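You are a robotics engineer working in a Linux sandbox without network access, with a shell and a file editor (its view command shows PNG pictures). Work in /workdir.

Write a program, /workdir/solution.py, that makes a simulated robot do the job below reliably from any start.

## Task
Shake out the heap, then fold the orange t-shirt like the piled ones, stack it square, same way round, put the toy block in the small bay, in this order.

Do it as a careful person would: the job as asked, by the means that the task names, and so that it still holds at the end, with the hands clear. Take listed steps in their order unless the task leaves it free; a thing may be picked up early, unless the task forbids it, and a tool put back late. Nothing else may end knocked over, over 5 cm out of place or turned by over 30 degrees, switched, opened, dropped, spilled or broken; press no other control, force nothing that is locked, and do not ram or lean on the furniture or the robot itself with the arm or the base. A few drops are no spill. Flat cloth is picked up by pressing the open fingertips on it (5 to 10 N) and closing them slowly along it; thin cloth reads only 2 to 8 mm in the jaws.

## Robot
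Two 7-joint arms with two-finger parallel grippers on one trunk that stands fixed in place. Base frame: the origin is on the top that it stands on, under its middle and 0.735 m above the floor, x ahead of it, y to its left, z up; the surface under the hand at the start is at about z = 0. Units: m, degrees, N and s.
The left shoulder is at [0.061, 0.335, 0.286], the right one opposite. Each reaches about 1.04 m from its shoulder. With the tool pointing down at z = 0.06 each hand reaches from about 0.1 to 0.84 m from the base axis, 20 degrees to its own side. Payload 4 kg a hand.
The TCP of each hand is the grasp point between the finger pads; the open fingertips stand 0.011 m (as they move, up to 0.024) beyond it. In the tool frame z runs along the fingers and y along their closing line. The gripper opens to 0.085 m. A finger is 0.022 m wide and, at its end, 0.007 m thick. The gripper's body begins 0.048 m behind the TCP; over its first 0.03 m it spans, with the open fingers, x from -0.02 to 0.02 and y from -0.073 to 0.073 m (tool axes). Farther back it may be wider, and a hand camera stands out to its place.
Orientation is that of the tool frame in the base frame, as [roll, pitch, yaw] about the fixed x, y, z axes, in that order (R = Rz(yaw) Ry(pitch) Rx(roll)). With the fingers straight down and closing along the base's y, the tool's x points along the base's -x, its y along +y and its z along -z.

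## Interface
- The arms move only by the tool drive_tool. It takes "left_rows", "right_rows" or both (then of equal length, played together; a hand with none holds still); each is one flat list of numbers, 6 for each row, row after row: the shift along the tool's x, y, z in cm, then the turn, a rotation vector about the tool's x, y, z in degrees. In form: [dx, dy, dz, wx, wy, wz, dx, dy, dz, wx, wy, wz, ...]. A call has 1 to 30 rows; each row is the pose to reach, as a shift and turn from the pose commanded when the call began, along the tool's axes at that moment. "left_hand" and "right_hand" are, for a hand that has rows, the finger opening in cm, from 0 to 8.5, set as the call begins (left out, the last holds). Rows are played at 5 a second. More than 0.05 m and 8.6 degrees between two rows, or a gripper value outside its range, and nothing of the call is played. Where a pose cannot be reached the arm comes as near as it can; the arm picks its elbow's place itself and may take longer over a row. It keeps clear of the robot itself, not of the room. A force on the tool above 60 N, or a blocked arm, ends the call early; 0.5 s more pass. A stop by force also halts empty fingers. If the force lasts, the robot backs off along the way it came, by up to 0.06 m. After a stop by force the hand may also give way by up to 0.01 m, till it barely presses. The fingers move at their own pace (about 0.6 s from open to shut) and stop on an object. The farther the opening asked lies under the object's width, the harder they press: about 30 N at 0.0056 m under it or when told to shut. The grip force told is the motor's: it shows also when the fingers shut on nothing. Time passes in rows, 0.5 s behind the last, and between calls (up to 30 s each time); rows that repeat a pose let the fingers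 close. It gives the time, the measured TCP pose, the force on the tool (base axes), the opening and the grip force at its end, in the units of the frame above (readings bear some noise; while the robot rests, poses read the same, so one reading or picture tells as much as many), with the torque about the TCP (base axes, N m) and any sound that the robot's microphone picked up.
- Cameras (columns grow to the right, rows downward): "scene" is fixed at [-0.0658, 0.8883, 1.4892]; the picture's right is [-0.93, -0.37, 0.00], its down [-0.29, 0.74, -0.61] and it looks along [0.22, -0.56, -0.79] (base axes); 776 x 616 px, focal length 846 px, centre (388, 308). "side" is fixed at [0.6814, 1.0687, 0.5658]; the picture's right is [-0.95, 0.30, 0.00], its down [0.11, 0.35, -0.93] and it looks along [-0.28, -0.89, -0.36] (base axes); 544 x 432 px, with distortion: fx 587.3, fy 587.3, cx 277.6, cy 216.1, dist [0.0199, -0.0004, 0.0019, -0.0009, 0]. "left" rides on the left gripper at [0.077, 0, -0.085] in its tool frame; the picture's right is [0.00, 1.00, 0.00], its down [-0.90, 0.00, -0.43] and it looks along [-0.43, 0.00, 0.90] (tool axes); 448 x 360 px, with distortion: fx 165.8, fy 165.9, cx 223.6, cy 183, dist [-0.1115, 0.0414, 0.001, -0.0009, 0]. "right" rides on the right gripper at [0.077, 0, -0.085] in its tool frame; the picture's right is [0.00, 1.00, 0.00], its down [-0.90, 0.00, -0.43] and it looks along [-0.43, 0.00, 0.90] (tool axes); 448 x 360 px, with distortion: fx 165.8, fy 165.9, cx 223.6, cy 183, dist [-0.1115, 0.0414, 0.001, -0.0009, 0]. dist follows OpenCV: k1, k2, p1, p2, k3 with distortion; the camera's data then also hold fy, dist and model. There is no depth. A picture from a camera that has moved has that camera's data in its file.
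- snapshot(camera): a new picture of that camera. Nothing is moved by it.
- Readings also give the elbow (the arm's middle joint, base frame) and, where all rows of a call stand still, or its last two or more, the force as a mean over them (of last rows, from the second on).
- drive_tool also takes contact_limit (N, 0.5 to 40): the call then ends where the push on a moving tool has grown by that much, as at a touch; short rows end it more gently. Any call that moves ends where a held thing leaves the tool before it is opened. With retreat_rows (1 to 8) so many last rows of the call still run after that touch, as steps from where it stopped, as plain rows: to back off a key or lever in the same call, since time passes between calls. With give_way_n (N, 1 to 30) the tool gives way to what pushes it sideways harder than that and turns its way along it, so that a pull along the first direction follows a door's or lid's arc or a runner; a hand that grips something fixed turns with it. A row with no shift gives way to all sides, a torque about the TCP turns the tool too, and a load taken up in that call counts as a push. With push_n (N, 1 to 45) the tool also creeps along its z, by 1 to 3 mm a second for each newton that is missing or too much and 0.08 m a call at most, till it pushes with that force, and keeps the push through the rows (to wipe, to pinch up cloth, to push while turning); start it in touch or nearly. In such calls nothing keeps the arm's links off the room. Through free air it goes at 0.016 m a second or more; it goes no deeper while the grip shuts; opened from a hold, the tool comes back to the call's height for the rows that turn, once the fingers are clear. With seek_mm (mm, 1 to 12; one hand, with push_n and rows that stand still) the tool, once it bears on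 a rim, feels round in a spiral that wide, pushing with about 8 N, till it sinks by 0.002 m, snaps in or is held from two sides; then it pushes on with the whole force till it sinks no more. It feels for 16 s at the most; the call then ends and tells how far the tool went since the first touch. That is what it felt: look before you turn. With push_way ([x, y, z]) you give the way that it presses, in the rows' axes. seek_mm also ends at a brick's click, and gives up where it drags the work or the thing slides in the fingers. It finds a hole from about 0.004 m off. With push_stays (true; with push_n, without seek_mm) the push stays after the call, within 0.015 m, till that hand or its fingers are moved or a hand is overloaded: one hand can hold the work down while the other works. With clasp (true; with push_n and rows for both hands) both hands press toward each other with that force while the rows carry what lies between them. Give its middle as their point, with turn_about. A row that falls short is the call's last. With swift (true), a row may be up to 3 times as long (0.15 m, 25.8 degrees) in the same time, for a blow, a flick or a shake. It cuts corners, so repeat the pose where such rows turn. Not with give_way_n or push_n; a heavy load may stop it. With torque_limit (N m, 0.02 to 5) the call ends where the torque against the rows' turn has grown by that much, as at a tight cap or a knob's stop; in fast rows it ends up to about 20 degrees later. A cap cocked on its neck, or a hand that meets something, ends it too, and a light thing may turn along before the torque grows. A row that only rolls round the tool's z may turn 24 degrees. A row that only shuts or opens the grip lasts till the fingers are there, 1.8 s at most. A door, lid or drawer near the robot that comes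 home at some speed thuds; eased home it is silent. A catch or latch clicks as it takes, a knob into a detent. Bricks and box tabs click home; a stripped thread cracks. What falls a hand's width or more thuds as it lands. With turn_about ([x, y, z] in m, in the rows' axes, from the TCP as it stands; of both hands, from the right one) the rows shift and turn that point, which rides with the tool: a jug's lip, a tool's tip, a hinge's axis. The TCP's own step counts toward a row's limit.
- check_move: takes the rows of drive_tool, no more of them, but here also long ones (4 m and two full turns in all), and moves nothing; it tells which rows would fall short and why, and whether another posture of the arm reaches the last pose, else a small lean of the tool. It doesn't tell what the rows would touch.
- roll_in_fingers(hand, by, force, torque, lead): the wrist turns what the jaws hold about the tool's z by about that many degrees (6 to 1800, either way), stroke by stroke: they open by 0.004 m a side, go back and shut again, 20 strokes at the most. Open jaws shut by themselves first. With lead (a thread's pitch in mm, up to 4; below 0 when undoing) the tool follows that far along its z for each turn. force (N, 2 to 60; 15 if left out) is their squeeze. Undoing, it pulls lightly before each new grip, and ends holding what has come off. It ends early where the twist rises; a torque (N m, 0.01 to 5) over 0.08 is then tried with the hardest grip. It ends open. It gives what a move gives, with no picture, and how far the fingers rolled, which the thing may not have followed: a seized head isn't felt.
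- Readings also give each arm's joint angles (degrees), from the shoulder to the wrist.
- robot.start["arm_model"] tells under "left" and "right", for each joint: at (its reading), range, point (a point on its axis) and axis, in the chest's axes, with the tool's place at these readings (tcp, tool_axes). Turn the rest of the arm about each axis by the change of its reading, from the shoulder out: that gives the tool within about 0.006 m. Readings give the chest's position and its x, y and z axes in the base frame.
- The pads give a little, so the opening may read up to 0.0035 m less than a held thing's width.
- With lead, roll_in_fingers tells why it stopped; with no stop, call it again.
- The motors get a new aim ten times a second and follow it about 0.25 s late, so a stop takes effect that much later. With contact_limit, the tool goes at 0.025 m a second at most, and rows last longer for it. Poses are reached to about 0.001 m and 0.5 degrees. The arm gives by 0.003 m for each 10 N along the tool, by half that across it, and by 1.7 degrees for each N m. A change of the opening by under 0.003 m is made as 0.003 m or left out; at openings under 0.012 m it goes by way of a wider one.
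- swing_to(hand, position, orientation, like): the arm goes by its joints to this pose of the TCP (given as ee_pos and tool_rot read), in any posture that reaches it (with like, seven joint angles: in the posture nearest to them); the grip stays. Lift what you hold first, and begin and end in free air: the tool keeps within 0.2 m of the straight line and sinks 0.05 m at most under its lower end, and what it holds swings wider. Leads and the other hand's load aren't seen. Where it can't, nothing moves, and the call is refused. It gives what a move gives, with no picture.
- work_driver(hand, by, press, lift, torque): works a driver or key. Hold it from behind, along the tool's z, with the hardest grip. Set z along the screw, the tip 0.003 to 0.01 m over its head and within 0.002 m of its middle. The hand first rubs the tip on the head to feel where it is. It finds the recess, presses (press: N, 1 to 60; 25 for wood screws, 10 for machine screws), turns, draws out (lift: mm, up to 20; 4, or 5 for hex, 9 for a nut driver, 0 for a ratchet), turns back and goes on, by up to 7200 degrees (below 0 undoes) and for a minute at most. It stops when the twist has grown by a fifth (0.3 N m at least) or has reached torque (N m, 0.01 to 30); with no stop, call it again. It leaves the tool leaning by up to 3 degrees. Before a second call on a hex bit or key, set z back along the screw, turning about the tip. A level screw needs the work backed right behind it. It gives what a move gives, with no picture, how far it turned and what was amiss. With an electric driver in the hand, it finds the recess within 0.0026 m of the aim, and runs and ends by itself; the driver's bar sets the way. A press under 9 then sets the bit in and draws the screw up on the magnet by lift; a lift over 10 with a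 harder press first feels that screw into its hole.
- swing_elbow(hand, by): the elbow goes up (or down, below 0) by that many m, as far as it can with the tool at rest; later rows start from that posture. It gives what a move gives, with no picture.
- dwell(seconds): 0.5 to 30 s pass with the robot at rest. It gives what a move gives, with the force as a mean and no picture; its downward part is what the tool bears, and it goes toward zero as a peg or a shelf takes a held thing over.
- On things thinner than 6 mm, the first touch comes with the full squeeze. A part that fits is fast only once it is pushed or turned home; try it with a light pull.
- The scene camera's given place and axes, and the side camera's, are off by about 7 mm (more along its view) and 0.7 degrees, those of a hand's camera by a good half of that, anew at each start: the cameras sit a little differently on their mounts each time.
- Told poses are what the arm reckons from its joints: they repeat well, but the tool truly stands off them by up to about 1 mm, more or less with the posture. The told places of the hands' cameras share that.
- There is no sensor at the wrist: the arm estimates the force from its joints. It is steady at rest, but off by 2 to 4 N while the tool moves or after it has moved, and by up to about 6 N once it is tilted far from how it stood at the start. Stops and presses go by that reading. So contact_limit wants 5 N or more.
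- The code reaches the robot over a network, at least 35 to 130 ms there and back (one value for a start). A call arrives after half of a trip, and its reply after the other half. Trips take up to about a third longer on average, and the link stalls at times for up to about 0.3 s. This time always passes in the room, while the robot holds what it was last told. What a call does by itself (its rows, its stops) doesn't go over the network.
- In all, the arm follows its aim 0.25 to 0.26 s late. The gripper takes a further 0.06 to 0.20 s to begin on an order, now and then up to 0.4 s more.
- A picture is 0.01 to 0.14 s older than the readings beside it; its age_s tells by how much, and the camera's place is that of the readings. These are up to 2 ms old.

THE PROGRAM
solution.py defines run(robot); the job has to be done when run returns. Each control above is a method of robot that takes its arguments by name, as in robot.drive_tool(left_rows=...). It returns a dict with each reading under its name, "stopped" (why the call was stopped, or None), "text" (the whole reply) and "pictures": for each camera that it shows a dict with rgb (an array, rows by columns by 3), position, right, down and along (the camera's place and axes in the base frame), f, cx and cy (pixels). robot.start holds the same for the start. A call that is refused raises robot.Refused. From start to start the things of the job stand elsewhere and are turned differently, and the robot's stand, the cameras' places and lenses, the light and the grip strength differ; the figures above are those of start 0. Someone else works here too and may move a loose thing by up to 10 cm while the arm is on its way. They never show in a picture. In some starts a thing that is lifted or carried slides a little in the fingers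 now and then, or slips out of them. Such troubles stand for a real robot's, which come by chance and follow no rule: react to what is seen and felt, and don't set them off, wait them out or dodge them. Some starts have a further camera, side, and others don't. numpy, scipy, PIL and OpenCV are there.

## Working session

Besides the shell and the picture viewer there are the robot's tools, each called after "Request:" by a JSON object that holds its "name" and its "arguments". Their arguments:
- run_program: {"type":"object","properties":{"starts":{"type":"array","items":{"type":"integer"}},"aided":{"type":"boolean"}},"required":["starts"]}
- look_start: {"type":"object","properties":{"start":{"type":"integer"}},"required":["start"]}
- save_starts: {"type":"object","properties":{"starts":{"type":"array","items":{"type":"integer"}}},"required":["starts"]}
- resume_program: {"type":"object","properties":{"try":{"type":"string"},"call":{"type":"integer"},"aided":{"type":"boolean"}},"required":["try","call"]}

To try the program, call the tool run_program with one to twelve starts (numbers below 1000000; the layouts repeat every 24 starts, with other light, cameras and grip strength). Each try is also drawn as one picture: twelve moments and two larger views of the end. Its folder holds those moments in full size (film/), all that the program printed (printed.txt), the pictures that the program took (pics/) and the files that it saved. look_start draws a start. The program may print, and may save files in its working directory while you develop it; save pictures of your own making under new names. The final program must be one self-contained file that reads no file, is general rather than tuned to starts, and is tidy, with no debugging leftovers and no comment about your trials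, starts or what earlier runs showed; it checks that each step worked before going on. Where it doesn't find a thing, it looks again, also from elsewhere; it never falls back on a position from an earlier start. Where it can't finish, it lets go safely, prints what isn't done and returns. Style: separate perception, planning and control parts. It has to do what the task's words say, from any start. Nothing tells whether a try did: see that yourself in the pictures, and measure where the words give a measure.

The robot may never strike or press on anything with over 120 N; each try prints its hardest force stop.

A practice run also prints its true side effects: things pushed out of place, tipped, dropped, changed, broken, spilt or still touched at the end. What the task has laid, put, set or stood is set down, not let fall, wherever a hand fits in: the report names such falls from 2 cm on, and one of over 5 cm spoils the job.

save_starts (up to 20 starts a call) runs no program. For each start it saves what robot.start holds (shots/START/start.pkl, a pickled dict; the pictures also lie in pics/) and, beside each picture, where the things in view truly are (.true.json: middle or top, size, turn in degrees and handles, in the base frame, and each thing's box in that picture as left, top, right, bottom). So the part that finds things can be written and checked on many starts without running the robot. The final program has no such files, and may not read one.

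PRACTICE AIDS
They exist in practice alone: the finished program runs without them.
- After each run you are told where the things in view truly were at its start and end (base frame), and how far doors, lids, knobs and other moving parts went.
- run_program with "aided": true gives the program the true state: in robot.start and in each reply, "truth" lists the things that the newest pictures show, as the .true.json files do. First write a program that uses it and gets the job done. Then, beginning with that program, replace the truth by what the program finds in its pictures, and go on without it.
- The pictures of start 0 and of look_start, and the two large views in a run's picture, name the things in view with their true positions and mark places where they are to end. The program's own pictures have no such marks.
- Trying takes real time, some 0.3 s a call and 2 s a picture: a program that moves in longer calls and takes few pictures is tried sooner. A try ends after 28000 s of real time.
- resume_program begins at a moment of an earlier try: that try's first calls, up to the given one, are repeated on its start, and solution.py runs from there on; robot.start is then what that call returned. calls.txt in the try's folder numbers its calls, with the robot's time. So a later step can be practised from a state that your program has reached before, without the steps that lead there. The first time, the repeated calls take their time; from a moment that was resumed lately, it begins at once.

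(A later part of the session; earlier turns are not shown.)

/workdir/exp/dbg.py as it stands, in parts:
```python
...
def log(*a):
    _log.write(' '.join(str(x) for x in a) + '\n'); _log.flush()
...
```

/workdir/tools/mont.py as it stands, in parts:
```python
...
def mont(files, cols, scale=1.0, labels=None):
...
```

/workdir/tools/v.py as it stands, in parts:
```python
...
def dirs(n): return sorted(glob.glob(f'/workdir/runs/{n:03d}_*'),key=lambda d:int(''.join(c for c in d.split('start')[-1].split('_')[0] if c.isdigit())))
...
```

```bash
cd /workdir && for d in runs/010_*; do echo "== $d"; grep -E "^(=|SETBACK|REFUSED|CRASH|MOVED|!)" $d/log.txt | cut -c1-220 | head -40; done
```

```text
== runs/010_start288
= survey None wall [ 0.875 -0.199] 0.7 side -0.606 block [0.344 0.27 ] 19.7 0.038 x 0.034 pile [ 0.41  -0.418] 8.8 0.210 x 0.173 tray [ 0.384 -0.425] -173.1 0.358 x 0.246 laid [0.632 0.125] 24.0 pile err [-0.005  0.   ] 
= is_spread False cpu 0.0
= shake_out None cpu 0.4
= is_spread True [0.63  0.123] 22.3 w 0.319 len 0.287 [0.365 0.014] 28.0 [-0.287  0.233] [-0.259 -0.214] cpu 0.1
= is_open False [0.63  0.123] 22.3 w 0.319 len 0.287 [0.365 0.014] 27.9 [-0.287  0.233] [-0.259 -0.213] cpu 0.0
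= open_collar None cpu 0.2
= is_open True [0.584 0.111] 23.7 w 0.317 len 0.402 [ 0.216 -0.051] 23.0 [-0.301  0.232] [-0.313 -0.228] cpu 0.1
= is_narrow False [-0.301  0.232] [-0.312 -0.228] cpu 0.0
= fold_sides None cpu 0.5
= is_narrow True [-0.201  0.099] [-0.198 -0.085] cpu 0.1
= is_halved False [0.4   0.041] 22.6 0.402 x 0.175 all [0.414 0.185] widths [0.169 0.175 0.176 0.183 0.172 0.164] cpu 0.0
= fold_in_half None cpu 0.2
= is_halved True [0.496 0.081] 21.7 0.199 x 0.191 all [0.205 0.193] widths [0.189 0.191 0.19  0.191 0.191 0.173] cpu 0.1
= is_stacked False [0.496 0.081] 21.7 0.199 x 0.191 all [0.205 0.193] widths [0.189 0.191 0.19  0.191 0.191 0.173] off [0.161 0.48 ] 12.9 cpu 0.0
= stack None pile err [-0.005 -0.   ] 0.6 bay err [-0.001  0.   ] cpu 0.4
= is_stacked True [ 0.408 -0.426] 7.6 0.218 x 0.209 all [0.23 0.22] widths [0.195 0.201 0.21  0.218 0.215 0.218] off [-0.003 -0.007] -1.1 cpu 0.1
= is_tidy False cpu 0.0
SETBACK put_block_away the block is not in sight
= is_tidy False cpu 0.1
SETBACK put_block_away the block is not in sight
= is_tidy False cpu 0.1
SETBACK put_block_away the block is not in sight
= is_tidy False cpu 0.1
SETBACK put_block_away the block is not in sight
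= is_tidy False cpu 0.1
SETBACK put_block_away the block is not in sight
= is_tidy False cpu 0.1
SETBACK put_block_away the block is not in sight
= is_tidy False cpu 0.1
== runs/010_start313
= survey None wall [0.879 0.015] 0.1 side -0.556 block [0.364 0.421] 4.4 0.039 x 0.033 pile [ 0.395 -0.343] 14.8 0.210 x 0.175 tray [ 0.37  -0.353] -167.2 0.358 x 0.246 laid [0.64  0.185] 18.0 pile err [-0.006 -0.005] 0.
= is_spread False cpu 0.0
= shake_out None cpu 0.4
= is_spread True [0.641 0.195] 17.4 w 0.323 len 0.287 [0.368 0.109] 25.0 [-0.295  0.235] [-0.259 -0.227] cpu 0.1
= is_open False [0.641 0.195] 17.4 w 0.323 len 0.287 [0.368 0.109] 25.2 [-0.295  0.235] [-0.259 -0.227] cpu 0.0
= open_collar None cpu 0.2
= is_open True [0.526 0.234] 36.3 w 0.325 len 0.379 [0.22 0.01] 26.2 [-0.233  0.229] [-0.319 -0.216] cpu 0.1
= is_narrow False [-0.232  0.229] [-0.316 -0.216] cpu 0.0
= fold_sides None cpu 0.5
= is_narrow True [-0.162  0.097] [-0.194 -0.098] cpu 0.1
= is_halved False [0.377 0.122] 36.2 0.379 x 0.192 all [0.401 0.198] widths [0.177 0.189 0.189 0.197 0.194 0.181] cpu 0.0
= fold_in_half None cpu 0.2
= is_halved True [0.459 0.185] 36.9 0.187 x 0.202 all [0.203 0.211] widths [0.208 0.21  0.202 0.199 0.195 0.182] cpu 0.1
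= is_stacked False [0.459 0.185] 36.9 0.187 x 0.202 all [0.203 0.211] widths [0.208 0.21  0.202 0.199 0.195 0.182] off [0.197 0.494] 22.1 cpu 0.0
= stack None pile err [-0.005 -0.007] 0.5 bay err [ 0.002 -0.009] cpu 0.4
= is_stacked True [ 0.4   -0.348] 14.5 0.218 x 0.216 all [0.239 0.223] widths [0.205 0.203 0.218 0.217 0.217 0.209] off [ 0.004 -0.004] 0.0 cpu 0.1
= is_tidy False cpu 0.0
SETBACK put_block_away the block is not in sight
= is_tidy False cpu 0.1
SETBACK put_block_away the block is not in sight
= is_tidy False cpu 0.1
SETBACK put_block_away the block is not in sight
= is_tidy False cpu 0.1
SETBACK put_block_away the block is not in sight
= is_tidy False cpu 0.1
SETBACK put_block_away the block is not in sight
= is_tidy False cpu 0.1
SETBACK put_block_away the block is not in sight
= is_tidy False cpu 0.1
== runs/010_start338
= survey None wall [ 0.83  -0.193] 0.8 side -0.673 block [0.302 0.298] 14.9 0.039 x 0.032 pile [ 0.368 -0.479] 10.3 0.207 x 0.172 tray [ 0.342 -0.486] -172.4 0.353 x 0.242 laid [0.602 0.095] 30.0 pile err [-0.004  0.001]
= is_spread False cpu 0.0
= shake_out None cpu 0.4
= is_spread True [0.592 0.091] 31.7 w 0.313 len 0.273 [ 0.36  -0.052] 35.9 [-0.276  0.241] [-0.253 -0.205] cpu 0.1
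= is_open False [0.592 0.092] 31.7 w 0.313 len 0.273 [ 0.36  -0.052] 35.9 [-0.276  0.24 ] [-0.253 -0.206] cpu 0.0
= open_collar None cpu 0.1
= is_open True [0.557 0.048] 27.7 w 0.311 len 0.397 [ 0.205 -0.136] 28.1 [-0.304  0.243] [-0.317 -0.229] cpu 0.1
= is_narrow False [-0.304  0.243] [-0.315 -0.23 ] cpu 0.0
= fold_sides None cpu 0.5
= is_narrow True [-0.205  0.096] [-0.184 -0.087] cpu 0.1
= is_halved False [ 0.382 -0.037] 26.4 0.398 x 0.178 all [0.414 0.187] widths [0.172 0.175 0.181 0.185 0.181 0.172] cpu 0.0
= fold_in_half None cpu 0.2
= is_halved True [0.486 0.008] 28.8 0.197 x 0.188 all [0.212 0.195] widths [0.193 0.193 0.188 0.185 0.185 0.17 ] cpu 0.1
= is_stacked False [0.486 0.008] 28.8 0.197 x 0.188 all [0.212 0.195] widths [0.193 0.193 0.188 0.185 0.185 0.17 ] off [0.203 0.458] 18.5 cpu 0.0
= stack None pile err [-0.004  0.001] 0.8 bay err [ 0.005 -0.   ] cpu 0.4
= is_stacked True [ 0.37  -0.478] 10.2 0.213 x 0.209 all [0.227 0.217] widths [0.194 0.204 0.21  0.212 0.216 0.208] off [0.003 0.001] 0.4 cpu 0.2
= is_tidy False cpu 0.0
SETBACK put_block_away the block is not in sight
= is_tidy False cpu 0.1
SETBACK put_block_away the block is not in sight
= is_tidy False cpu 0.1
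SETBACK put_block_away the block is not in sight
= is_tidy False cpu 0.1
SETBACK put_block_away the block is not in sight
= is_tidy False cpu 0.1
SETBACK put_block_away the block is not in sight
= is_tidy False cpu 0.1
SETBACK put_block_away the block is not in sight
= is_tidy False cpu 0.1
== runs/010_start367
= survey None wall [0.727 0.152] 45.2 side -0.118 block [0.023 0.145] 63.4 0.033 x 0.035 pile [ 0.562 -0.297] 50.3 0.208 x 0.172 tray [ 0.548 -0.319] -131.3 0.356 x 0.246 laid [0.496 0.181] 42.0 pile err [-0.004 -0.003] 
= is_spread False cpu 0.0
= shake_out None cpu 0.4
= is_spread True [0.476 0.192] 39.3 w 0.319 len 0.282 [0.258 0.014] 42.1 [-0.29   0.236] [-0.255 -0.217] cpu 0.1
= is_open False [0.477 0.192] 39.3 w 0.319 len 0.282 [0.258 0.014] 42.0 [-0.29   0.236] [-0.255 -0.216] cpu 0.0
SETBACK open_collar stopped in row 9 (left hand): the arm was blocked (arm near the robot's body); the commanded pose is now the measured one
= is_open True [0.44  0.155] 36.1 w 0.318 len 0.397 [ 0.119 -0.079] 37.2 [-0.305  0.223] [-0.3   -0.236] cpu 0.1
= is_narrow False [-0.302  0.221] [-0.3   -0.235] cpu 0.0
SETBACK fold_sides what was held has slipped out of the fingers
= is_narrow True [-0.237  0.091] [-0.161 -0.103] cpu 0.1
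= is_halved False [0.288 0.035] 33.3 0.392 x 0.181 all [0.405 0.184] widths [0.179 0.18  0.18  0.183 0.183 0.171] cpu 0.0
= fold_in_half None cpu 0.2
= is_halved True [0.386 0.093] 34.6 0.192 x 0.189 all [0.211 0.195] widths [0.192 0.189 0.191 0.189 0.185 0.17 ] cpu 0.1
= is_stacked False [0.386 0.093] 34.6 0.192 x 0.189 all [0.211 0.195] widths [0.192 0.189 0.191 0.189 0.185 0.17 ] off [0.188 0.385] -15.7 cpu 0.0
= stack None pile err [-0.004 -0.003] 0.7 bay err [ 0.004 -0.   ] cpu 0.4
= is_stacked True [ 0.57  -0.297] 50.5 0.217 x 0.211 all [0.232 0.22 ] widths [0.192 0.2   0.211 0.218 0.22  0.216] off [ 0.005 -0.006] -0.2 cpu 0.1
= is_tidy False cpu 0.0
SETBACK put_block_away the block is not in sight
= is_tidy False cpu 0.1
SETBACK put_block_away the block is not in sight
= is_tidy False cpu 0.1
SETBACK put_block_away the block is not in sight
= is_tidy False cpu 0.1
SETBACK put_block_away the block is not in sight
= is_tidy False cpu 0.1
SETBACK put_block_away the block is not in sight
= is_tidy False cpu 0.1
SETBACK put_block_away the block is not in sight
= is_tidy False cpu 0.1
== runs/010_start393
= survey None wall [0.864 0.002] 0.4 side -0.536 block [0.358 0.421] 11.3 0.035 x 0.035 pile [ 0.403 -0.364] 0.0 0.206 x 0.168 tray [ 0.378 -0.367] 178.3 0.352 x 0.243 laid [ 0.562 -0.05 ] -30.0 pile err [-0.011 -0.004] 
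= is_spread False cpu 0.0
= shake_out None cpu 0.4
= is_spread True [ 0.556 -0.041] -30.2 w 0.318 len 0.287 [0.308 0.104] -25.1 [-0.285  0.232] [-0.257 -0.222] cpu 0.1
= is_open False [ 0.556 -0.041] -30.2 w 0.318 len 0.287 [0.308 0.104] -25.3 [-0.285  0.233] [-0.258 -0.222] cpu 0.0
= open_collar None cpu 0.2
= is_open True [ 0.504 -0.001] -28.3 w 0.319 len 0.400 [0.152 0.188] -28.2 [-0.305  0.235] [-0.314 -0.231] cpu 0.1
= is_narrow False [-0.304  0.235] [-0.314 -0.231] cpu 0.0
= fold_sides None cpu 0.5
= is_narrow True [-0.2   0.09] [-0.177 -0.091] cpu 0.1
= is_halved False [0.329 0.089] -29.4 0.397 x 0.176 all [0.414 0.185] widths [0.159 0.173 0.184 0.176 0.175 0.162] cpu 0.0
= fold_in_half None cpu 0.2
= is_halved True [0.425 0.05 ] -25.1 0.189 x 0.185 all [0.207 0.192] widths [0.187 0.19  0.187 0.185 0.18  0.18 ] cpu 0.1
= is_stacked False [0.425 0.05 ] -25.1 0.189 x 0.185 all [0.207 0.192] widths [0.187 0.19  0.187 0.185 0.18  0.18 ] off [0.023 0.414] -25.1 cpu 0.0
= stack None pile err [-0.011 -0.004] 0.3 bay err [-0.001 -0.003] cpu 0.3
= is_stacked True [ 0.397 -0.369] 0.2 0.204 x 0.200 all [0.22  0.208] widths [0.184 0.194 0.198 0.202 0.208 0.204] off [-0.006 -0.005] -0.1 cpu 0.1
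= is_tidy False cpu 0.0
= put_block_away None cpu 0.2
= is_tidy True cpu 0.1
== runs/010_start431
= survey None wall [0.823 0.078] -0.9 side -0.437 block [0.299 0.583] 8.1 0.039 x 0.033 pile [ 0.337 -0.119] -6.2 0.205 x 0.169 tray [ 0.311 -0.118] 172.2 0.352 x 0.242 laid [0.616 0.391] 42.0 pile err [-0.005  0.003] 0.
= is_spread False cpu 0.0
= shake_out None cpu 0.4
= is_spread True [0.614 0.383] 40.3 w 0.317 len 0.283 [0.398 0.2  ] 47.2 [-0.297  0.233] [-0.248 -0.216] cpu 0.1
= is_open False [0.614 0.382] 40.2 w 0.317 len 0.283 [0.398 0.2  ] 47.2 [-0.298  0.233] [-0.248 -0.216] cpu 0.0
= open_collar None cpu 0.1
= is_open True [0.578 0.357] 41.6 w 0.313 len 0.394 [0.283 0.096] 36.8 [-0.312  0.241] [-0.31  -0.226] cpu 0.1
= is_narrow False [-0.312  0.24 ] [-0.311 -0.227] cpu 0.0
= fold_sides None cpu 0.5
= is_narrow True [-0.144  0.093] [-0.196 -0.084] cpu 0.1
= is_halved False [0.426 0.223] 42.1 0.392 x 0.162 all [0.403 0.18 ] widths [0.14  0.146 0.165 0.174 0.17  0.17 ] cpu 0.0
= fold_in_half None cpu 0.3
= is_halved True [0.511 0.309] 43.9 0.188 x 0.180 all [0.201 0.188] widths [0.185 0.184 0.178 0.178 0.181 0.173] cpu 0.1
= is_stacked False [0.511 0.309] 43.9 0.188 x 0.180 all [0.201 0.188] widths [0.185 0.184 0.178 0.178 0.181 0.173] off [0.126 0.444] 50.1 cpu 0.0
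= stack None pile err [-0.005  0.004] 0.8 bay err [0.004 0.003] cpu 0.4
= is_stacked True [ 0.322 -0.149] -4.9 0.208 x 0.187 all [0.222 0.197] widths [0.183 0.181 0.187 0.193 0.193 0.19 ] off [-0.003 -0.007] -0.7 cpu 0.1
= is_tidy False cpu 0.0
SETBACK put_block_away the block is not in sight
= is_tidy False cpu 0.1
SETBACK put_block_away the block is not in sight
= is_tidy False cpu 0.1
SETBACK put_block_away the block is not in sight
= is_tidy False cpu 0.1
SETBACK put_block_away the block is not in sight
= is_tidy False cpu 0.1
SETBACK put_block_away the block is not in sight
= is_tidy False cpu 0.1
SETBACK put_block_away the block is not in sight
= is_tidy False cpu 0.1
== runs/010_start449
= survey None wall [ 0.824 -0.237] 0.5 side -0.744 block [0.34  0.238] 90.0 0.037 x 0.031 pile [ 0.336 -0.564] -1.2 0.214 x 0.174 tray [ 0.31  -0.567] 176.6 0.361 x 0.248 laid [ 0.542 -0.015] 30.0 pile err [-0.009 -0.003
= is_spread False cpu 0.0
= shake_out None cpu 0.4
= is_spread True [ 0.537 -0.011] 32.0 w 0.318 len 0.284 [ 0.297 -0.161] 34.6 [-0.288  0.243] [-0.274 -0.212] cpu 0.1
= is_open False [ 0.537 -0.01 ] 32.2 w 0.318 len 0.284 [ 0.297 -0.161] 34.6 [-0.287  0.244] [-0.275 -0.212] cpu 0.0
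= open_collar None cpu 0.1
= is_open True [ 0.499 -0.035] 30.7 w 0.307 len 0.393 [ 0.162 -0.235] 29.4 [-0.296  0.239] [-0.321 -0.236] cpu 0.1
= is_narrow False [-0.296  0.239] [-0.321 -0.235] cpu 0.0
= fold_sides None cpu 0.5
= is_narrow True [-0.197  0.094] [-0.191 -0.092] cpu 0.1
= is_halved False [ 0.333 -0.129] 28.5 0.390 x 0.177 all [0.406 0.181] widths [0.171 0.173 0.176 0.179 0.177 0.167] cpu 0.0
= fold_in_half None cpu 0.2
= is_halved True [ 0.439 -0.074] 33.2 0.197 x 0.182 all [0.217 0.194] widths [0.19  0.19  0.187 0.184 0.167 0.161] cpu 0.1
= is_stacked False [ 0.439 -0.074] 33.2 0.197 x 0.182 all [0.217 0.194] widths [0.19  0.19  0.187 0.184 0.167 0.161] off [0.093 0.493] 34.4 cpu 0.0
= stack None pile err [-0.009 -0.003] 0.9 bay err [-0.004 -0.004] cpu 0.4
= is_stacked True [ 0.339 -0.565] -1.9 0.222 x 0.207 all [0.239 0.217] widths [0.188 0.196 0.208 0.212 0.214 0.212] off [ 0.003 -0.   ] -0.8 cpu 0.1
= is_tidy False cpu 0.0
= put_block_away None cpu 0.2
= is_tidy True cpu 0.1
== runs/010_start466
= survey None wall [0.877 0.031] -0.1 side -0.426 block [0.367 0.556] 81.9 0.033 x 0.038 pile [ 0.378 -0.212] 4.1 0.211 x 0.173 tray [ 0.352 -0.217] -178.3 0.358 x 0.247 laid [0.543 0.37 ] 54.0 pile err [-0.003 -0.007] 1
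= is_spread False cpu 0.0
= shake_out None cpu 0.5
= is_spread True [0.543 0.374] 52.7 w 0.316 len 0.289 [0.369 0.144] 57.1 [-0.301  0.234] [-0.26  -0.222] cpu 0.1
= is_open False [0.544 0.374] 52.7 w 0.316 len 0.289 [0.368 0.145] 57.1 [-0.3    0.234] [-0.26  -0.222] cpu 0.0
= open_collar None cpu 0.1
= is_open True [0.52  0.341] 52.5 w 0.314 len 0.405 [0.273 0.019] 50.6 [-0.308  0.235] [-0.315 -0.232] cpu 0.1
= is_narrow False [-0.308  0.235] [-0.314 -0.233] cpu 0.0
= fold_sides None cpu 0.6
= is_narrow True [-0.209  0.09 ] [-0.194 -0.095] cpu 0.1
= is_halved False [0.4  0.18] 51.0 0.400 x 0.182 all [0.418 0.187] widths [0.173 0.181 0.184 0.183 0.18  0.168] cpu 0.0
= fold_in_half None cpu 0.3
= is_halved True [0.474 0.267] 52.3 0.197 x 0.186 all [0.213 0.191] widths [0.189 0.189 0.187 0.186 0.186 0.169] cpu 0.1
= is_stacked False [0.474 0.267] 52.3 0.197 x 0.186 all [0.213 0.191] widths [0.189 0.189 0.187 0.186 0.186 0.169] off [0.13  0.472] 48.2 cpu 0.0
= stack None pile err [-0.002 -0.006] 0.9 bay err [ 0.005 -0.009] cpu 0.3
= is_stacked True [ 0.383 -0.212] 4.8 0.220 x 0.205 all [0.235 0.219] widths [0.195 0.201 0.209 0.209 0.209 0.215] off [ 0.004 -0.001] 0.9 cpu 0.1
= is_tidy False cpu 0.0
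= put_block_away None cpu 0.2
= is_tidy True cpu 0.1
== runs/010_start485
= survey None wall [ 0.879 -0.109] -0.0 side -0.562 block [0.37  0.344] 71.6 0.034 x 0.040 pile [ 0.415 -0.343] -19.6 0.211 x 0.171 tray [ 0.391 -0.338] 158.6 0.357 x 0.246 laid [ 0.602 -0.065] -30.0 pile err [-0.007  0.
= is_spread False cpu 0.0
= shake_out None cpu 0.4
= is_spread True [ 0.6   -0.063] -31.2 w 0.314 len 0.284 [0.357 0.085] -26.0 [-0.276  0.233] [-0.263 -0.205] cpu 0.1
= is_open False [ 0.6   -0.063] -31.3 w 0.314 len 0.284 [0.357 0.085] -26.0 [-0.276  0.233] [-0.263 -0.205] cpu 0.0
= open_collar None cpu 0.1
= is_open True [ 0.558 -0.033] -30.5 w 0.313 len 0.405 [0.209 0.173] -31.4 [-0.307  0.231] [-0.31  -0.222] cpu 0.1
= is_narrow False [-0.304  0.231] [-0.307 -0.222] cpu 0.0
= fold_sides None cpu 0.5
= is_narrow True [-0.234  0.102] [-0.18  -0.087] cpu 0.1
= is_halved False [0.389 0.075] -32.3 0.405 x 0.183 all [0.416 0.187] widths [0.178 0.181 0.185 0.186 0.181 0.167] cpu 0.0
= fold_in_half None cpu 0.2
= is_halved True [0.492 0.024] -34.1 0.193 x 0.190 all [0.203 0.195] widths [0.19  0.195 0.193 0.189 0.184 0.177] cpu 0.1
= is_stacked False [0.492 0.024] -34.1 0.193 x 0.190 all [0.203 0.195] widths [0.19  0.195 0.193 0.189 0.184 0.177] off [-0.051  0.372] -14.5 cpu 0.0
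= stack None pile err [-0.005  0.001] 0.2 bay err [0.002 0.002] cpu 0.4
= is_stacked True [ 0.42  -0.342] -21.0 0.241 x 0.189 all [0.257 0.196] widths [0.164 0.194 0.191 0.191 0.181 0.174] off [0.002 0.008] -2.2 cpu 0.1
= is_tidy False cpu 0.0
SETBACK put_block_away the block is not in sight
= is_tidy False cpu 0.1
SETBACK put_block_away the block is not in sight
= is_tidy False cpu 0.1
SETBACK put_block_away the block is not in sight
= is_tidy False cpu 0.1
SETBACK put_block_away the block is not in sight
= is_tidy False cpu 0.1
SETBACK put_block_away the block is not in sight
= is_tidy False cpu 0.1
SETBACK put_block_away the block is not in sight
= is_tidy False cpu 0.1
== runs/010_start516
SETBACK survey the pile is not in sight
= survey None wall [ 0.881 -0.036] 0.4 side -0.566 block [0.386 0.406] 72.9 0.037 x 0.038 pile [ 0.379 -0.362] -12.1 0.215 x 0.176 tray [ 0.352 -0.359] 166.4 0.367 x 0.253 laid [0.669 0.102] 6.0 pile err [-0.005 -0.001] 
= is_spread False cpu 0.0
= shake_out None cpu 0.4
= is_spread True [0.667 0.104] 5.9 w 0.310 len 0.288 [0.38  0.075] 10.3 [-0.291  0.232] [-0.271 -0.213] cpu 0.1
= is_open False [0.667 0.104] 5.9 w 0.310 len 0.288 [0.38  0.075] 10.3 [-0.291  0.232] [-0.271 -0.213] cpu 0.0
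= open_collar None cpu 0.1
= is_open True [0.615 0.114] 7.7 w 0.308 len 0.397 [0.222 0.061] 6.6 [-0.3    0.232] [-0.318 -0.236] cpu 0.1
= is_narrow False [-0.298  0.231] [-0.317 -0.235] cpu 0.0
= fold_sides None cpu 0.5
= is_narrow True [-0.203  0.084] [-0.194 -0.086] cpu 0.1
= is_halved False [0.42  0.086] 6.0 0.395 x 0.166 all [0.41  0.169] widths [0.164 0.165 0.167 0.167 0.165 0.163] cpu 0.0
= fold_in_half None cpu 0.2
= is_halved True [0.53  0.096] 6.1 0.193 x 0.171 all [0.202 0.174] widths [0.171 0.171 0.171 0.171 0.169 0.17 ] cpu 0.1
= is_stacked False [0.53  0.096] 6.1 0.193 x 0.171 all [0.202 0.174] widths [0.171 0.171 0.171 0.171 0.169 0.17 ] off [0.052 0.479] 18.2 cpu 0.0
= stack None pile err [-0.004 -0.001] 1.2 bay err [-0.004 -0.   ] cpu 0.4
= is_stacked True [ 0.385 -0.365] -11.8 0.203 x 0.187 all [0.22  0.202] widths [0.202 0.192 0.186 0.186 0.185 0.18 ] off [ 0.006 -0.002] -0.0 cpu 0.1
= is_tidy False cpu 0.0
SETBACK put_block_away the block is not in sight
= is_tidy False cpu 0.1
SETBACK put_block_away the block is not in sight
= is_tidy False cpu 0.1
SETBACK put_block_away the block is not in sight
= is_tidy False cpu 0.1
SETBACK put_block_away the block is not in sight
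= is_tidy False cpu 0.1
SETBACK put_block_away the block is not in sight
= is_tidy False cpu 0.1
SETBACK put_block_away the block is not in sight
= is_tidy False cpu 0.1
== runs/010_start548
= survey None wall [ 0.88  -0.181] 0.1 side -0.743 block [0.406 0.269] 64.7 0.039 x 0.037 pile [ 0.433 -0.561] 4.7 0.210 x 0.171 tray [ 0.407 -0.565] -176.6 0.356 x 0.247 laid [0.55  0.058] 36.0 pile err [-0.004  0.001] 
= is_spread False cpu 0.0
= shake_out None cpu 0.4
= is_spread True [0.544 0.063] 37.1 w 0.316 len 0.289 [ 0.314 -0.112] 41.4 [-0.296  0.238] [-0.263 -0.213] cpu 0.1
= is_open False [0.543 0.064] 38.0 w 0.315 len 0.288 [ 0.316 -0.114] 41.2 [-0.293  0.24 ] [-0.265 -0.211] cpu 0.0
= open_collar None cpu 0.1
= is_open True [0.494 0.035] 38.3 w 0.307 len 0.401 [ 0.18  -0.213] 37.3 [-0.303  0.235] [-0.313 -0.225] cpu 0.1
= is_narrow False [-0.301  0.236] [-0.311 -0.227] cpu 0.0
= fold_sides None cpu 0.5
= is_narrow True [-0.195  0.097] [-0.198 -0.087] cpu 0.1
= is_halved False [ 0.338 -0.081] 36.9 0.397 x 0.178 all [0.412 0.184] widths [0.178 0.178 0.18  0.178 0.178 0.173] cpu 0.0
= fold_in_half None cpu 0.2
= is_halved True [ 0.437 -0.015] 39.4 0.203 x 0.183 all [0.219 0.193] widths [0.185 0.188 0.187 0.183 0.176 0.166] cpu 0.1
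= is_stacked False [ 0.437 -0.015] 39.4 0.203 x 0.183 all [0.219 0.193] widths [0.185 0.188 0.187 0.183 0.176 0.166] off [0.049 0.543] 34.7 cpu 0.0
= stack None pile err [-0.005  0.001] 1.3 bay err [ 0.003 -0.001] cpu 0.4
= is_stacked True [ 0.413 -0.542] -6.1 0.253 x 0.187 all [0.309 0.236] widths [0.13  0.18  0.209 0.199 0.181 0.175] off [-0.018  0.02 ] -11.4 cpu 0.1
= is_tidy False cpu 0.0
= put_block_away None cpu 0.3
= is_tidy True cpu 0.1
== runs/010_start573
= survey None wall [ 0.871 -0.075] 0.4 side -0.620 block [0.359 0.398] 76.0 0.033 x 0.035 pile [ 0.372 -0.39 ] 22.5 0.210 x 0.173 tray [ 0.349 -0.403] -159.7 0.355 x 0.245 laid [ 0.602 -0.065] -30.0 pile err [-0.005 -0.0
= is_spread False cpu 0.0
= shake_out None cpu 0.4
= is_spread True [ 0.602 -0.061] -29.2 w 0.313 len 0.281 [0.356 0.076] -24.7 [-0.271  0.236] [-0.253 -0.213] cpu 0.1
= is_open False [ 0.602 -0.061] -29.2 w 0.313 len 0.281 [0.356 0.076] -24.7 [-0.271  0.236] [-0.254 -0.213] cpu 0.0
= open_collar None cpu 0.1
= is_open True [ 0.567 -0.032] -28.0 w 0.314 len 0.397 [0.217 0.154] -28.0 [-0.301  0.228] [-0.306 -0.227] cpu 0.1
= is_narrow False [-0.3    0.228] [-0.304 -0.227] cpu 0.0
= fold_sides None cpu 0.5
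= is_narrow True [-0.195  0.095] [-0.17  -0.095] cpu 0.1
= is_halved False [0.396 0.058] -29.7 0.389 x 0.187 all [0.402 0.194] widths [0.161 0.176 0.191 0.192 0.176 0.159] cpu 0.0
= fold_in_half None cpu 0.2
= is_halved True [0.505 0.012] -23.4 0.196 x 0.181 all [0.212 0.198] widths [0.189 0.193 0.192 0.176 0.17  0.163] cpu 0.1
= is_stacked False [0.505 0.012] -23.4 0.196 x 0.181 all [0.212 0.198] widths [0.189 0.193 0.192 0.176 0.17  0.163] off [0.277 0.32 ] -45.9 cpu 0.0
= stack None pile err [-0.004 -0.003] 0.5 bay err [ 0.004 -0.002] cpu 0.4
= is_stacked True [ 0.374 -0.386] 17.9 0.237 x 0.188 all [0.253 0.203] widths [0.172 0.199 0.192 0.192 0.173 0.169] off [0.003 0.003] -4.6 cpu 0.1
= is_tidy False cpu 0.0
SETBACK put_block_away the block is not in sight
= is_tidy False cpu 0.1
SETBACK put_block_away the block is not in sight
= is_tidy False cpu 0.1
SETBACK put_block_away the block is not in sight
= is_tidy False cpu 0.1
SETBACK put_block_away the block is not in sight
= is_tidy False cpu 0.1
SETBACK put_block_away the block is not in sight
= is_tidy False cpu 0.1
SETBACK put_block_away the block is not in sight
= is_tidy False cpu 0.1
```

```bash
cd /workdir && python -m tools.stages 10 s4,s5 0.0017 6 && cat tools/v.py | head -40
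```

```text
import sys,glob,os; sys.path.insert(0,'/workdir/tools')
from geo import *
def pk(f): return pickle.load(open(f,'rb'))
def dirs(n): return sorted(glob.glob(f'/workdir/runs/{n:03d}_*'),key=lambda d:int(''.join(c for c in d.split('start')[-1].split('_')[0] if c.isdigit())))
def rgb(p,size=None,g=1.5):
    o=np.clip(p['rgb'][:,:,::-1]*float(g),0,255).astype(np.uint8)
    return cv2.resize(o,size,interpolation=cv2.INTER_CUBIC if size[0]>o.shape[1] else cv2.INTER_AREA) if size else o
```

View /workdir/out/a.png

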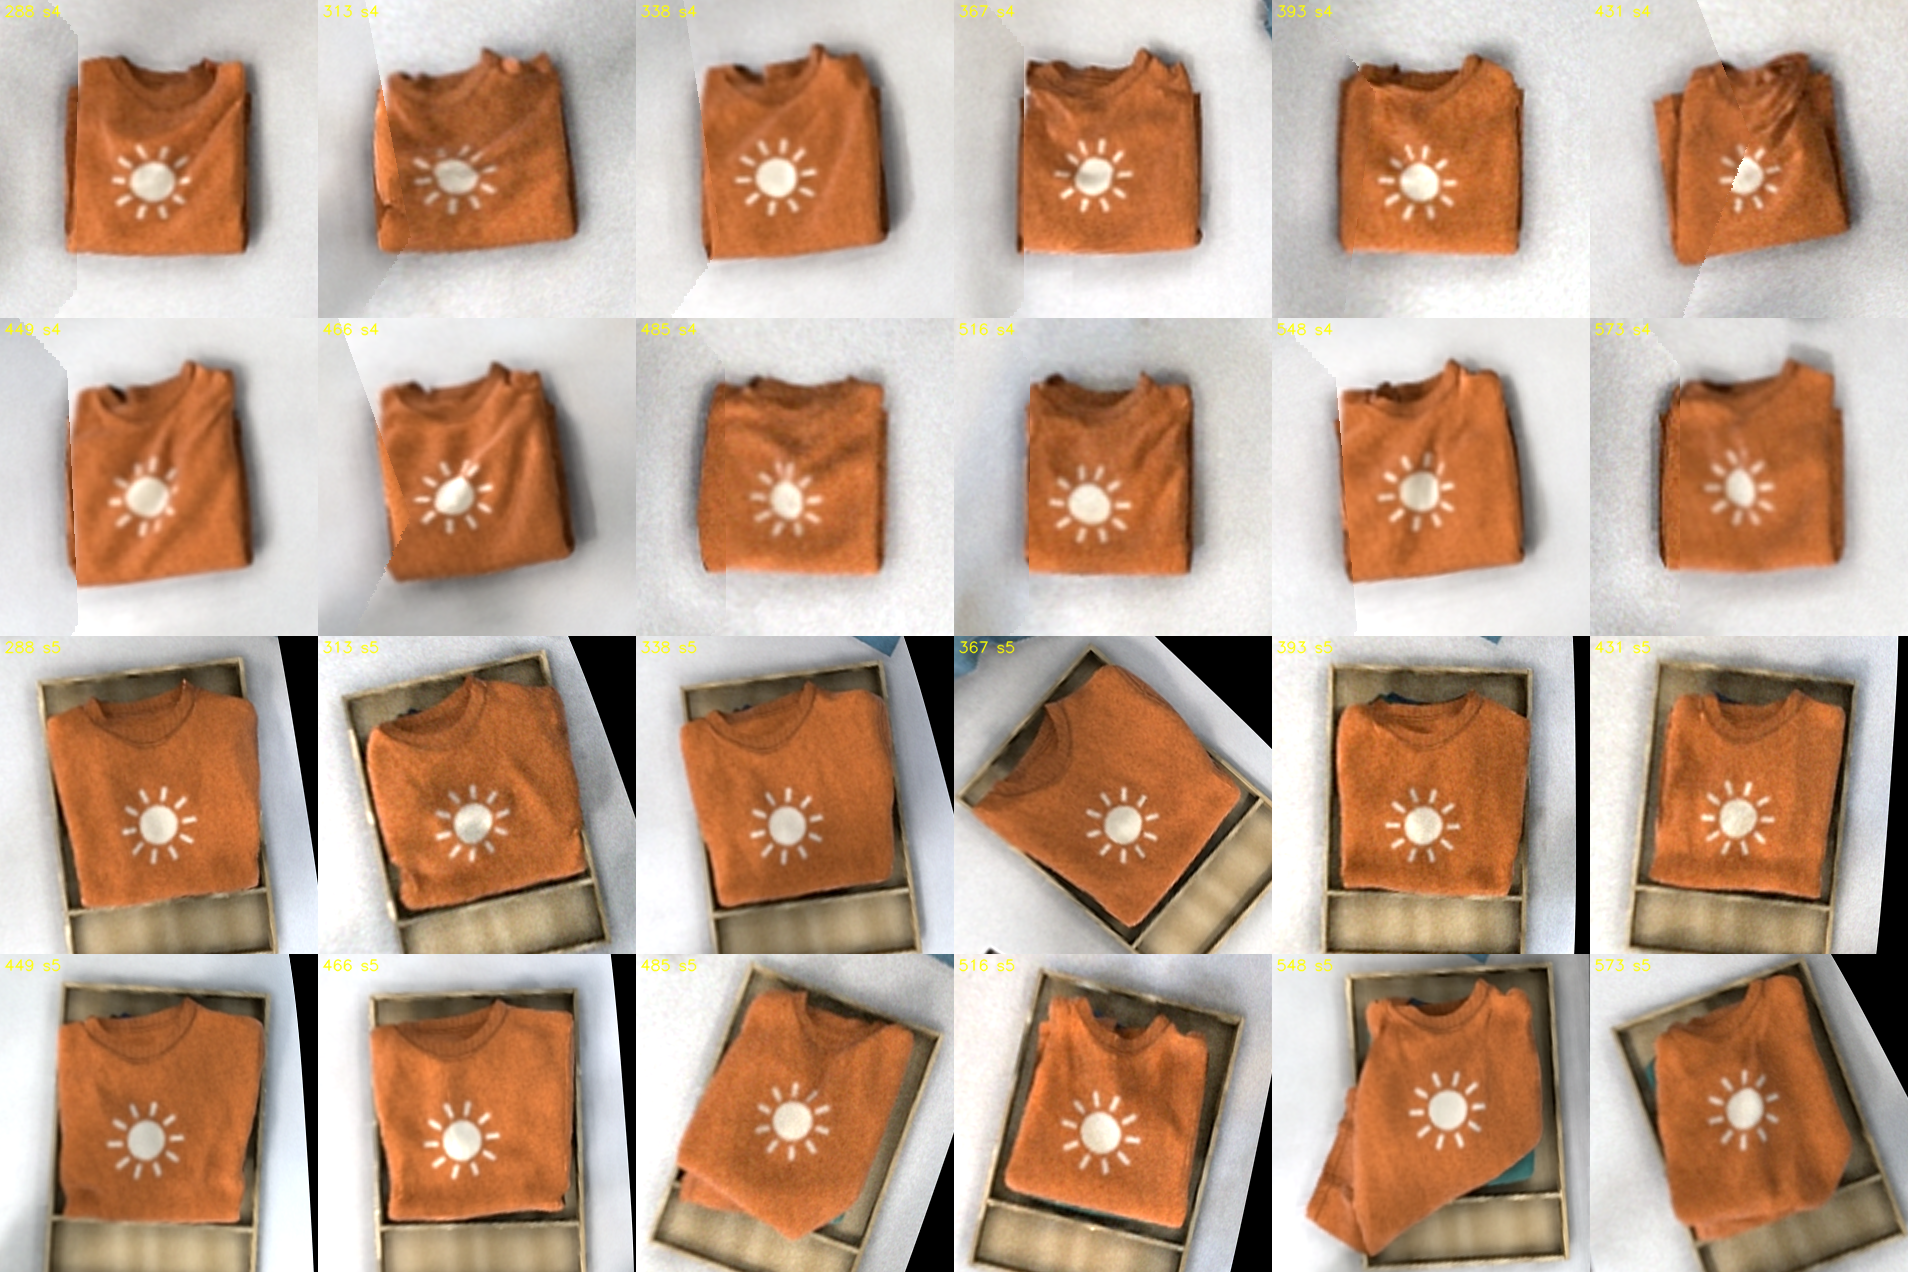

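View /workdir/runs/010_start466/film.png

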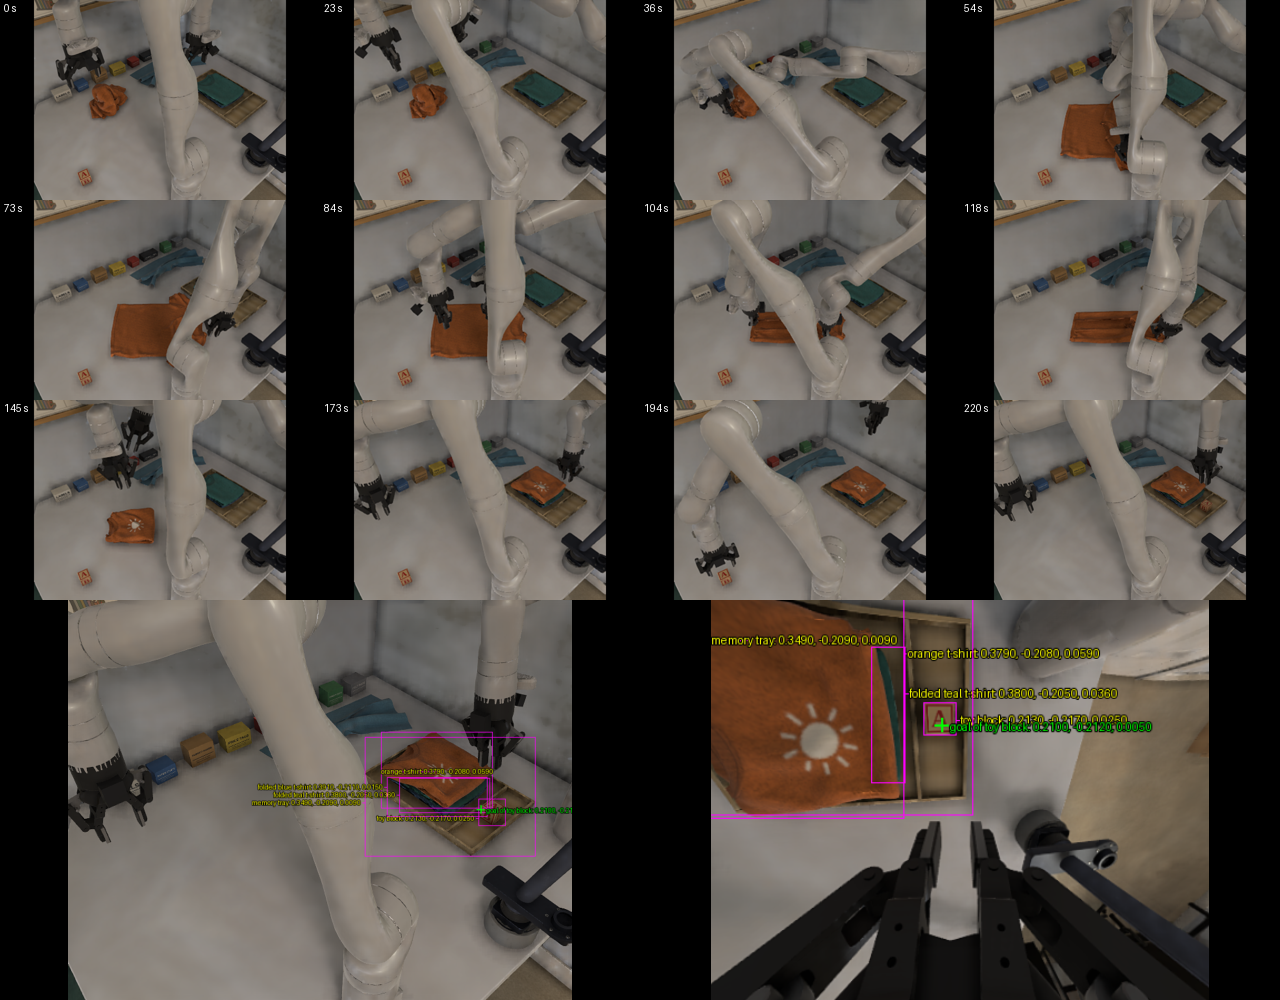

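```bash
cd /workdir && python - <<'E'
from tools.s import *
ims=[];lab=[]
for d in dirs(10):
    n=d.split('start')[-1]
    L=open(d+'/log.txt').read().split('\n')
    f=[l.split()[-1] for l in L if 'snap block' in l][0]
    ims.append(rgb(pk(f'{d}/{f}.pkl'),g=1.2)); lab.append(n+' '+f)
cv2.imwrite('out/b.png',mont(ims,4,1.0,lab))
E
for d in runs/010_*; do echo "== $d"; grep -E "MOVED|REFUSED|swing_to" $d/log.txt | cut -c1-250 | head -12; grep -c swing_elbow $d/log.txt; grep truth $d/log.txt | tail -1; done
```

```text
== runs/010_start288
1
  truth [0.409, -0.43, 0.058] [[0.484, -0.383, 0.059], [0.506, -0.512, 0.04], [0.493, -0.448, 0.051], [0.471, -0.424, 0.053]] [0.516, -0.408, 0.048] 0.32 0.08
== runs/010_start313
3
  truth [0.397, -0.351, 0.057] [[0.459, -0.323, 0.067], [0.496, -0.418, 0.035], [0.501, -0.369, 0.049], [0.386, -0.372, 0.057]] [0.495, -0.296, 0.048] 0.31 0.091
== runs/010_start338
6
  truth [0.372, -0.481, 0.058] [[0.449, -0.426, 0.061], [0.456, -0.503, 0.055], [0.454, -0.492, 0.056], [0.419, -0.494, 0.063]] [0.474, -0.445, 0.051] 0.3 0.082
== runs/010_start367
  MOVED toy block [0.02, 0.149, 0.02] [0.017, 0.145, 0.02] -50.0 90
   REFUSED swing_to {'hand': 'left', 'position': [-0.143, 0.4246, 0.2839], 'like': [-156.28816540674015, 25.0, 0.0, 85.0, 0.0, 75.0, 111.09604840437089], 'orientation': [160.2, -0.1, 45.1]} it found no way there; nothing moved
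   #96 swing_to 0 {'hand': 'left', 'position': [-0.1437, 0.4237, 0.2839], 'like': [-156.5720926998096, 25.0, 0.0, 85.0, 0.0, 75.0, 111.37997569744033], 'orientation': [160.2, -0.1, 45.1]} t 218.4 real 18 None
13
  truth [0.57, -0.297, 0.059] [[0.597, -0.221, 0.057], [0.685, -0.285, 0.054], [0.648, -0.268, 0.054], [0.627, -0.27, 0.061]] [0.62, -0.199, 0.048] 0.31 0.081
== runs/010_start393
   #1 swing_to 0 {'hand': 'left', 'position': [0.3731, 0.2685, 0.3558], 'like': [12.028293049519602, 25.0, 0.0, 85.0, 0.0, 75.0, 168.07170695048043], 'orientation': [180.0, -0.1, 179.9]} t 6.4 real 7 None
  MOVED toy block [0.356, 0.425, 0.02] [0.244, -0.362, 0.025] 89.0 0
5
  truth [0.403, -0.369, 0.057] [[0.497, -0.338, 0.055], [0.481, -0.399, 0.064], [0.477, -0.375, 0.059], [0.44, -0.407, 0.068]] [0.505, -0.36, 0.051] 0.28 0.079
== runs/010_start431
  MOVED folded teal t-shirt [0.342, -0.122, 0.036] [0.33, -0.147, 0.036] -95.0 0
  MOVED folded blue t-shirt [0.351, -0.137, 0.015] [0.34, -0.161, 0.015] -98.0 0
  MOVED memory tray [0.311, -0.121, 0.009] [0.299, -0.147, 0.009] -96.0 0
6
  truth [0.32, -0.156, 0.06] [[0.414, -0.119, 0.056], [0.405, -0.207, 0.055], [0.357, -0.159, 0.057], [0.331, -0.212, 0.067]] [0.424, -0.163, 0.048] 0.27 0.082
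== runs/010_start449
   #1 swing_to 0 {'hand': 'right', 'position': [0.3801, -0.2579, 0.3702], 'like': [13.583305108165137, 25.0, 0.0, 85.0, 0.0, 75.0, 166.51660762532796], 'orientation': [-179.9, 0.1, -179.9]} t 6.2 real 7 None
  MOVED toy block [0.336, 0.238, 0.02] [0.172, -0.563, 0.025] 87.0 0
2
  truth [0.339, -0.565, 0.058] [[0.419, -0.531, 0.057], [0.405, -0.608, 0.055], [0.43, -0.573, 0.05], [0.374, -0.598, 0.067]] [0.45, -0.546, 0.048] 0.31 0.082
== runs/010_start466
  MOVED toy block [0.363, 0.556, 0.02] [0.213, -0.217, 0.025] -178.0 0
6
  truth [0.379, -0.208, 0.059] [[0.458, -0.184, 0.055], [0.461, -0.265, 0.057], [0.424, -0.29, 0.054], [0.434, -0.23, 0.061]] [0.487, -0.181, 0.048] 0.3 0.081
== runs/010_start485
  MOVED folded teal t-shirt [0.421, -0.347, 0.036] [0.42, -0.351, 0.036] -109.0 0
  MOVED memory tray [0.39, -0.339, 0.009] [0.39, -0.344, 0.009] -110.0 0
  MOVED folded blue t-shirt [0.427, -0.356, 0.015] [0.427, -0.36, 0.015] -112.0 0
7
  truth [0.412, -0.332, 0.06] [[0.496, -0.342, 0.059], [0.37, -0.227, 0.017], [0.415, -0.407, 0.048], [0.422, -0.367, 0.062]] [0.525, -0.396, 0.048] 0.32 0.093
== runs/010_start516
4
  truth [0.38, -0.364, 0.062] [[0.476, -0.355, 0.055], [0.452, -0.411, 0.056], [0.393, -0.386, 0.051], [0.374, -0.414, 0.067]] [0.478, -0.365, 0.052] 0.25 0.087
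== runs/010_start548
  MOVED toy block [0.387, 0.272, 0.02] [0.263, -0.551, 0.028] 180.0 9
9
  truth [0.392, -0.54, 0.052] [[0.288, -0.428, 0.023], [0.379, -0.432, 0.033], [0.452, -0.538, 0.048], [0.417, -0.573, 0.064]] [0.533, -0.542, 0.048] 0.35 0.086
== runs/010_start573
8
  truth [0.361, -0.38, 0.061] [[0.434, -0.339, 0.051], [0.252, -0.334, 0.048], [0.409, -0.385, 0.048], [0.379, -0.419, 0.053]] [0.485, -0.349, 0.045] 0.3 0.102
```

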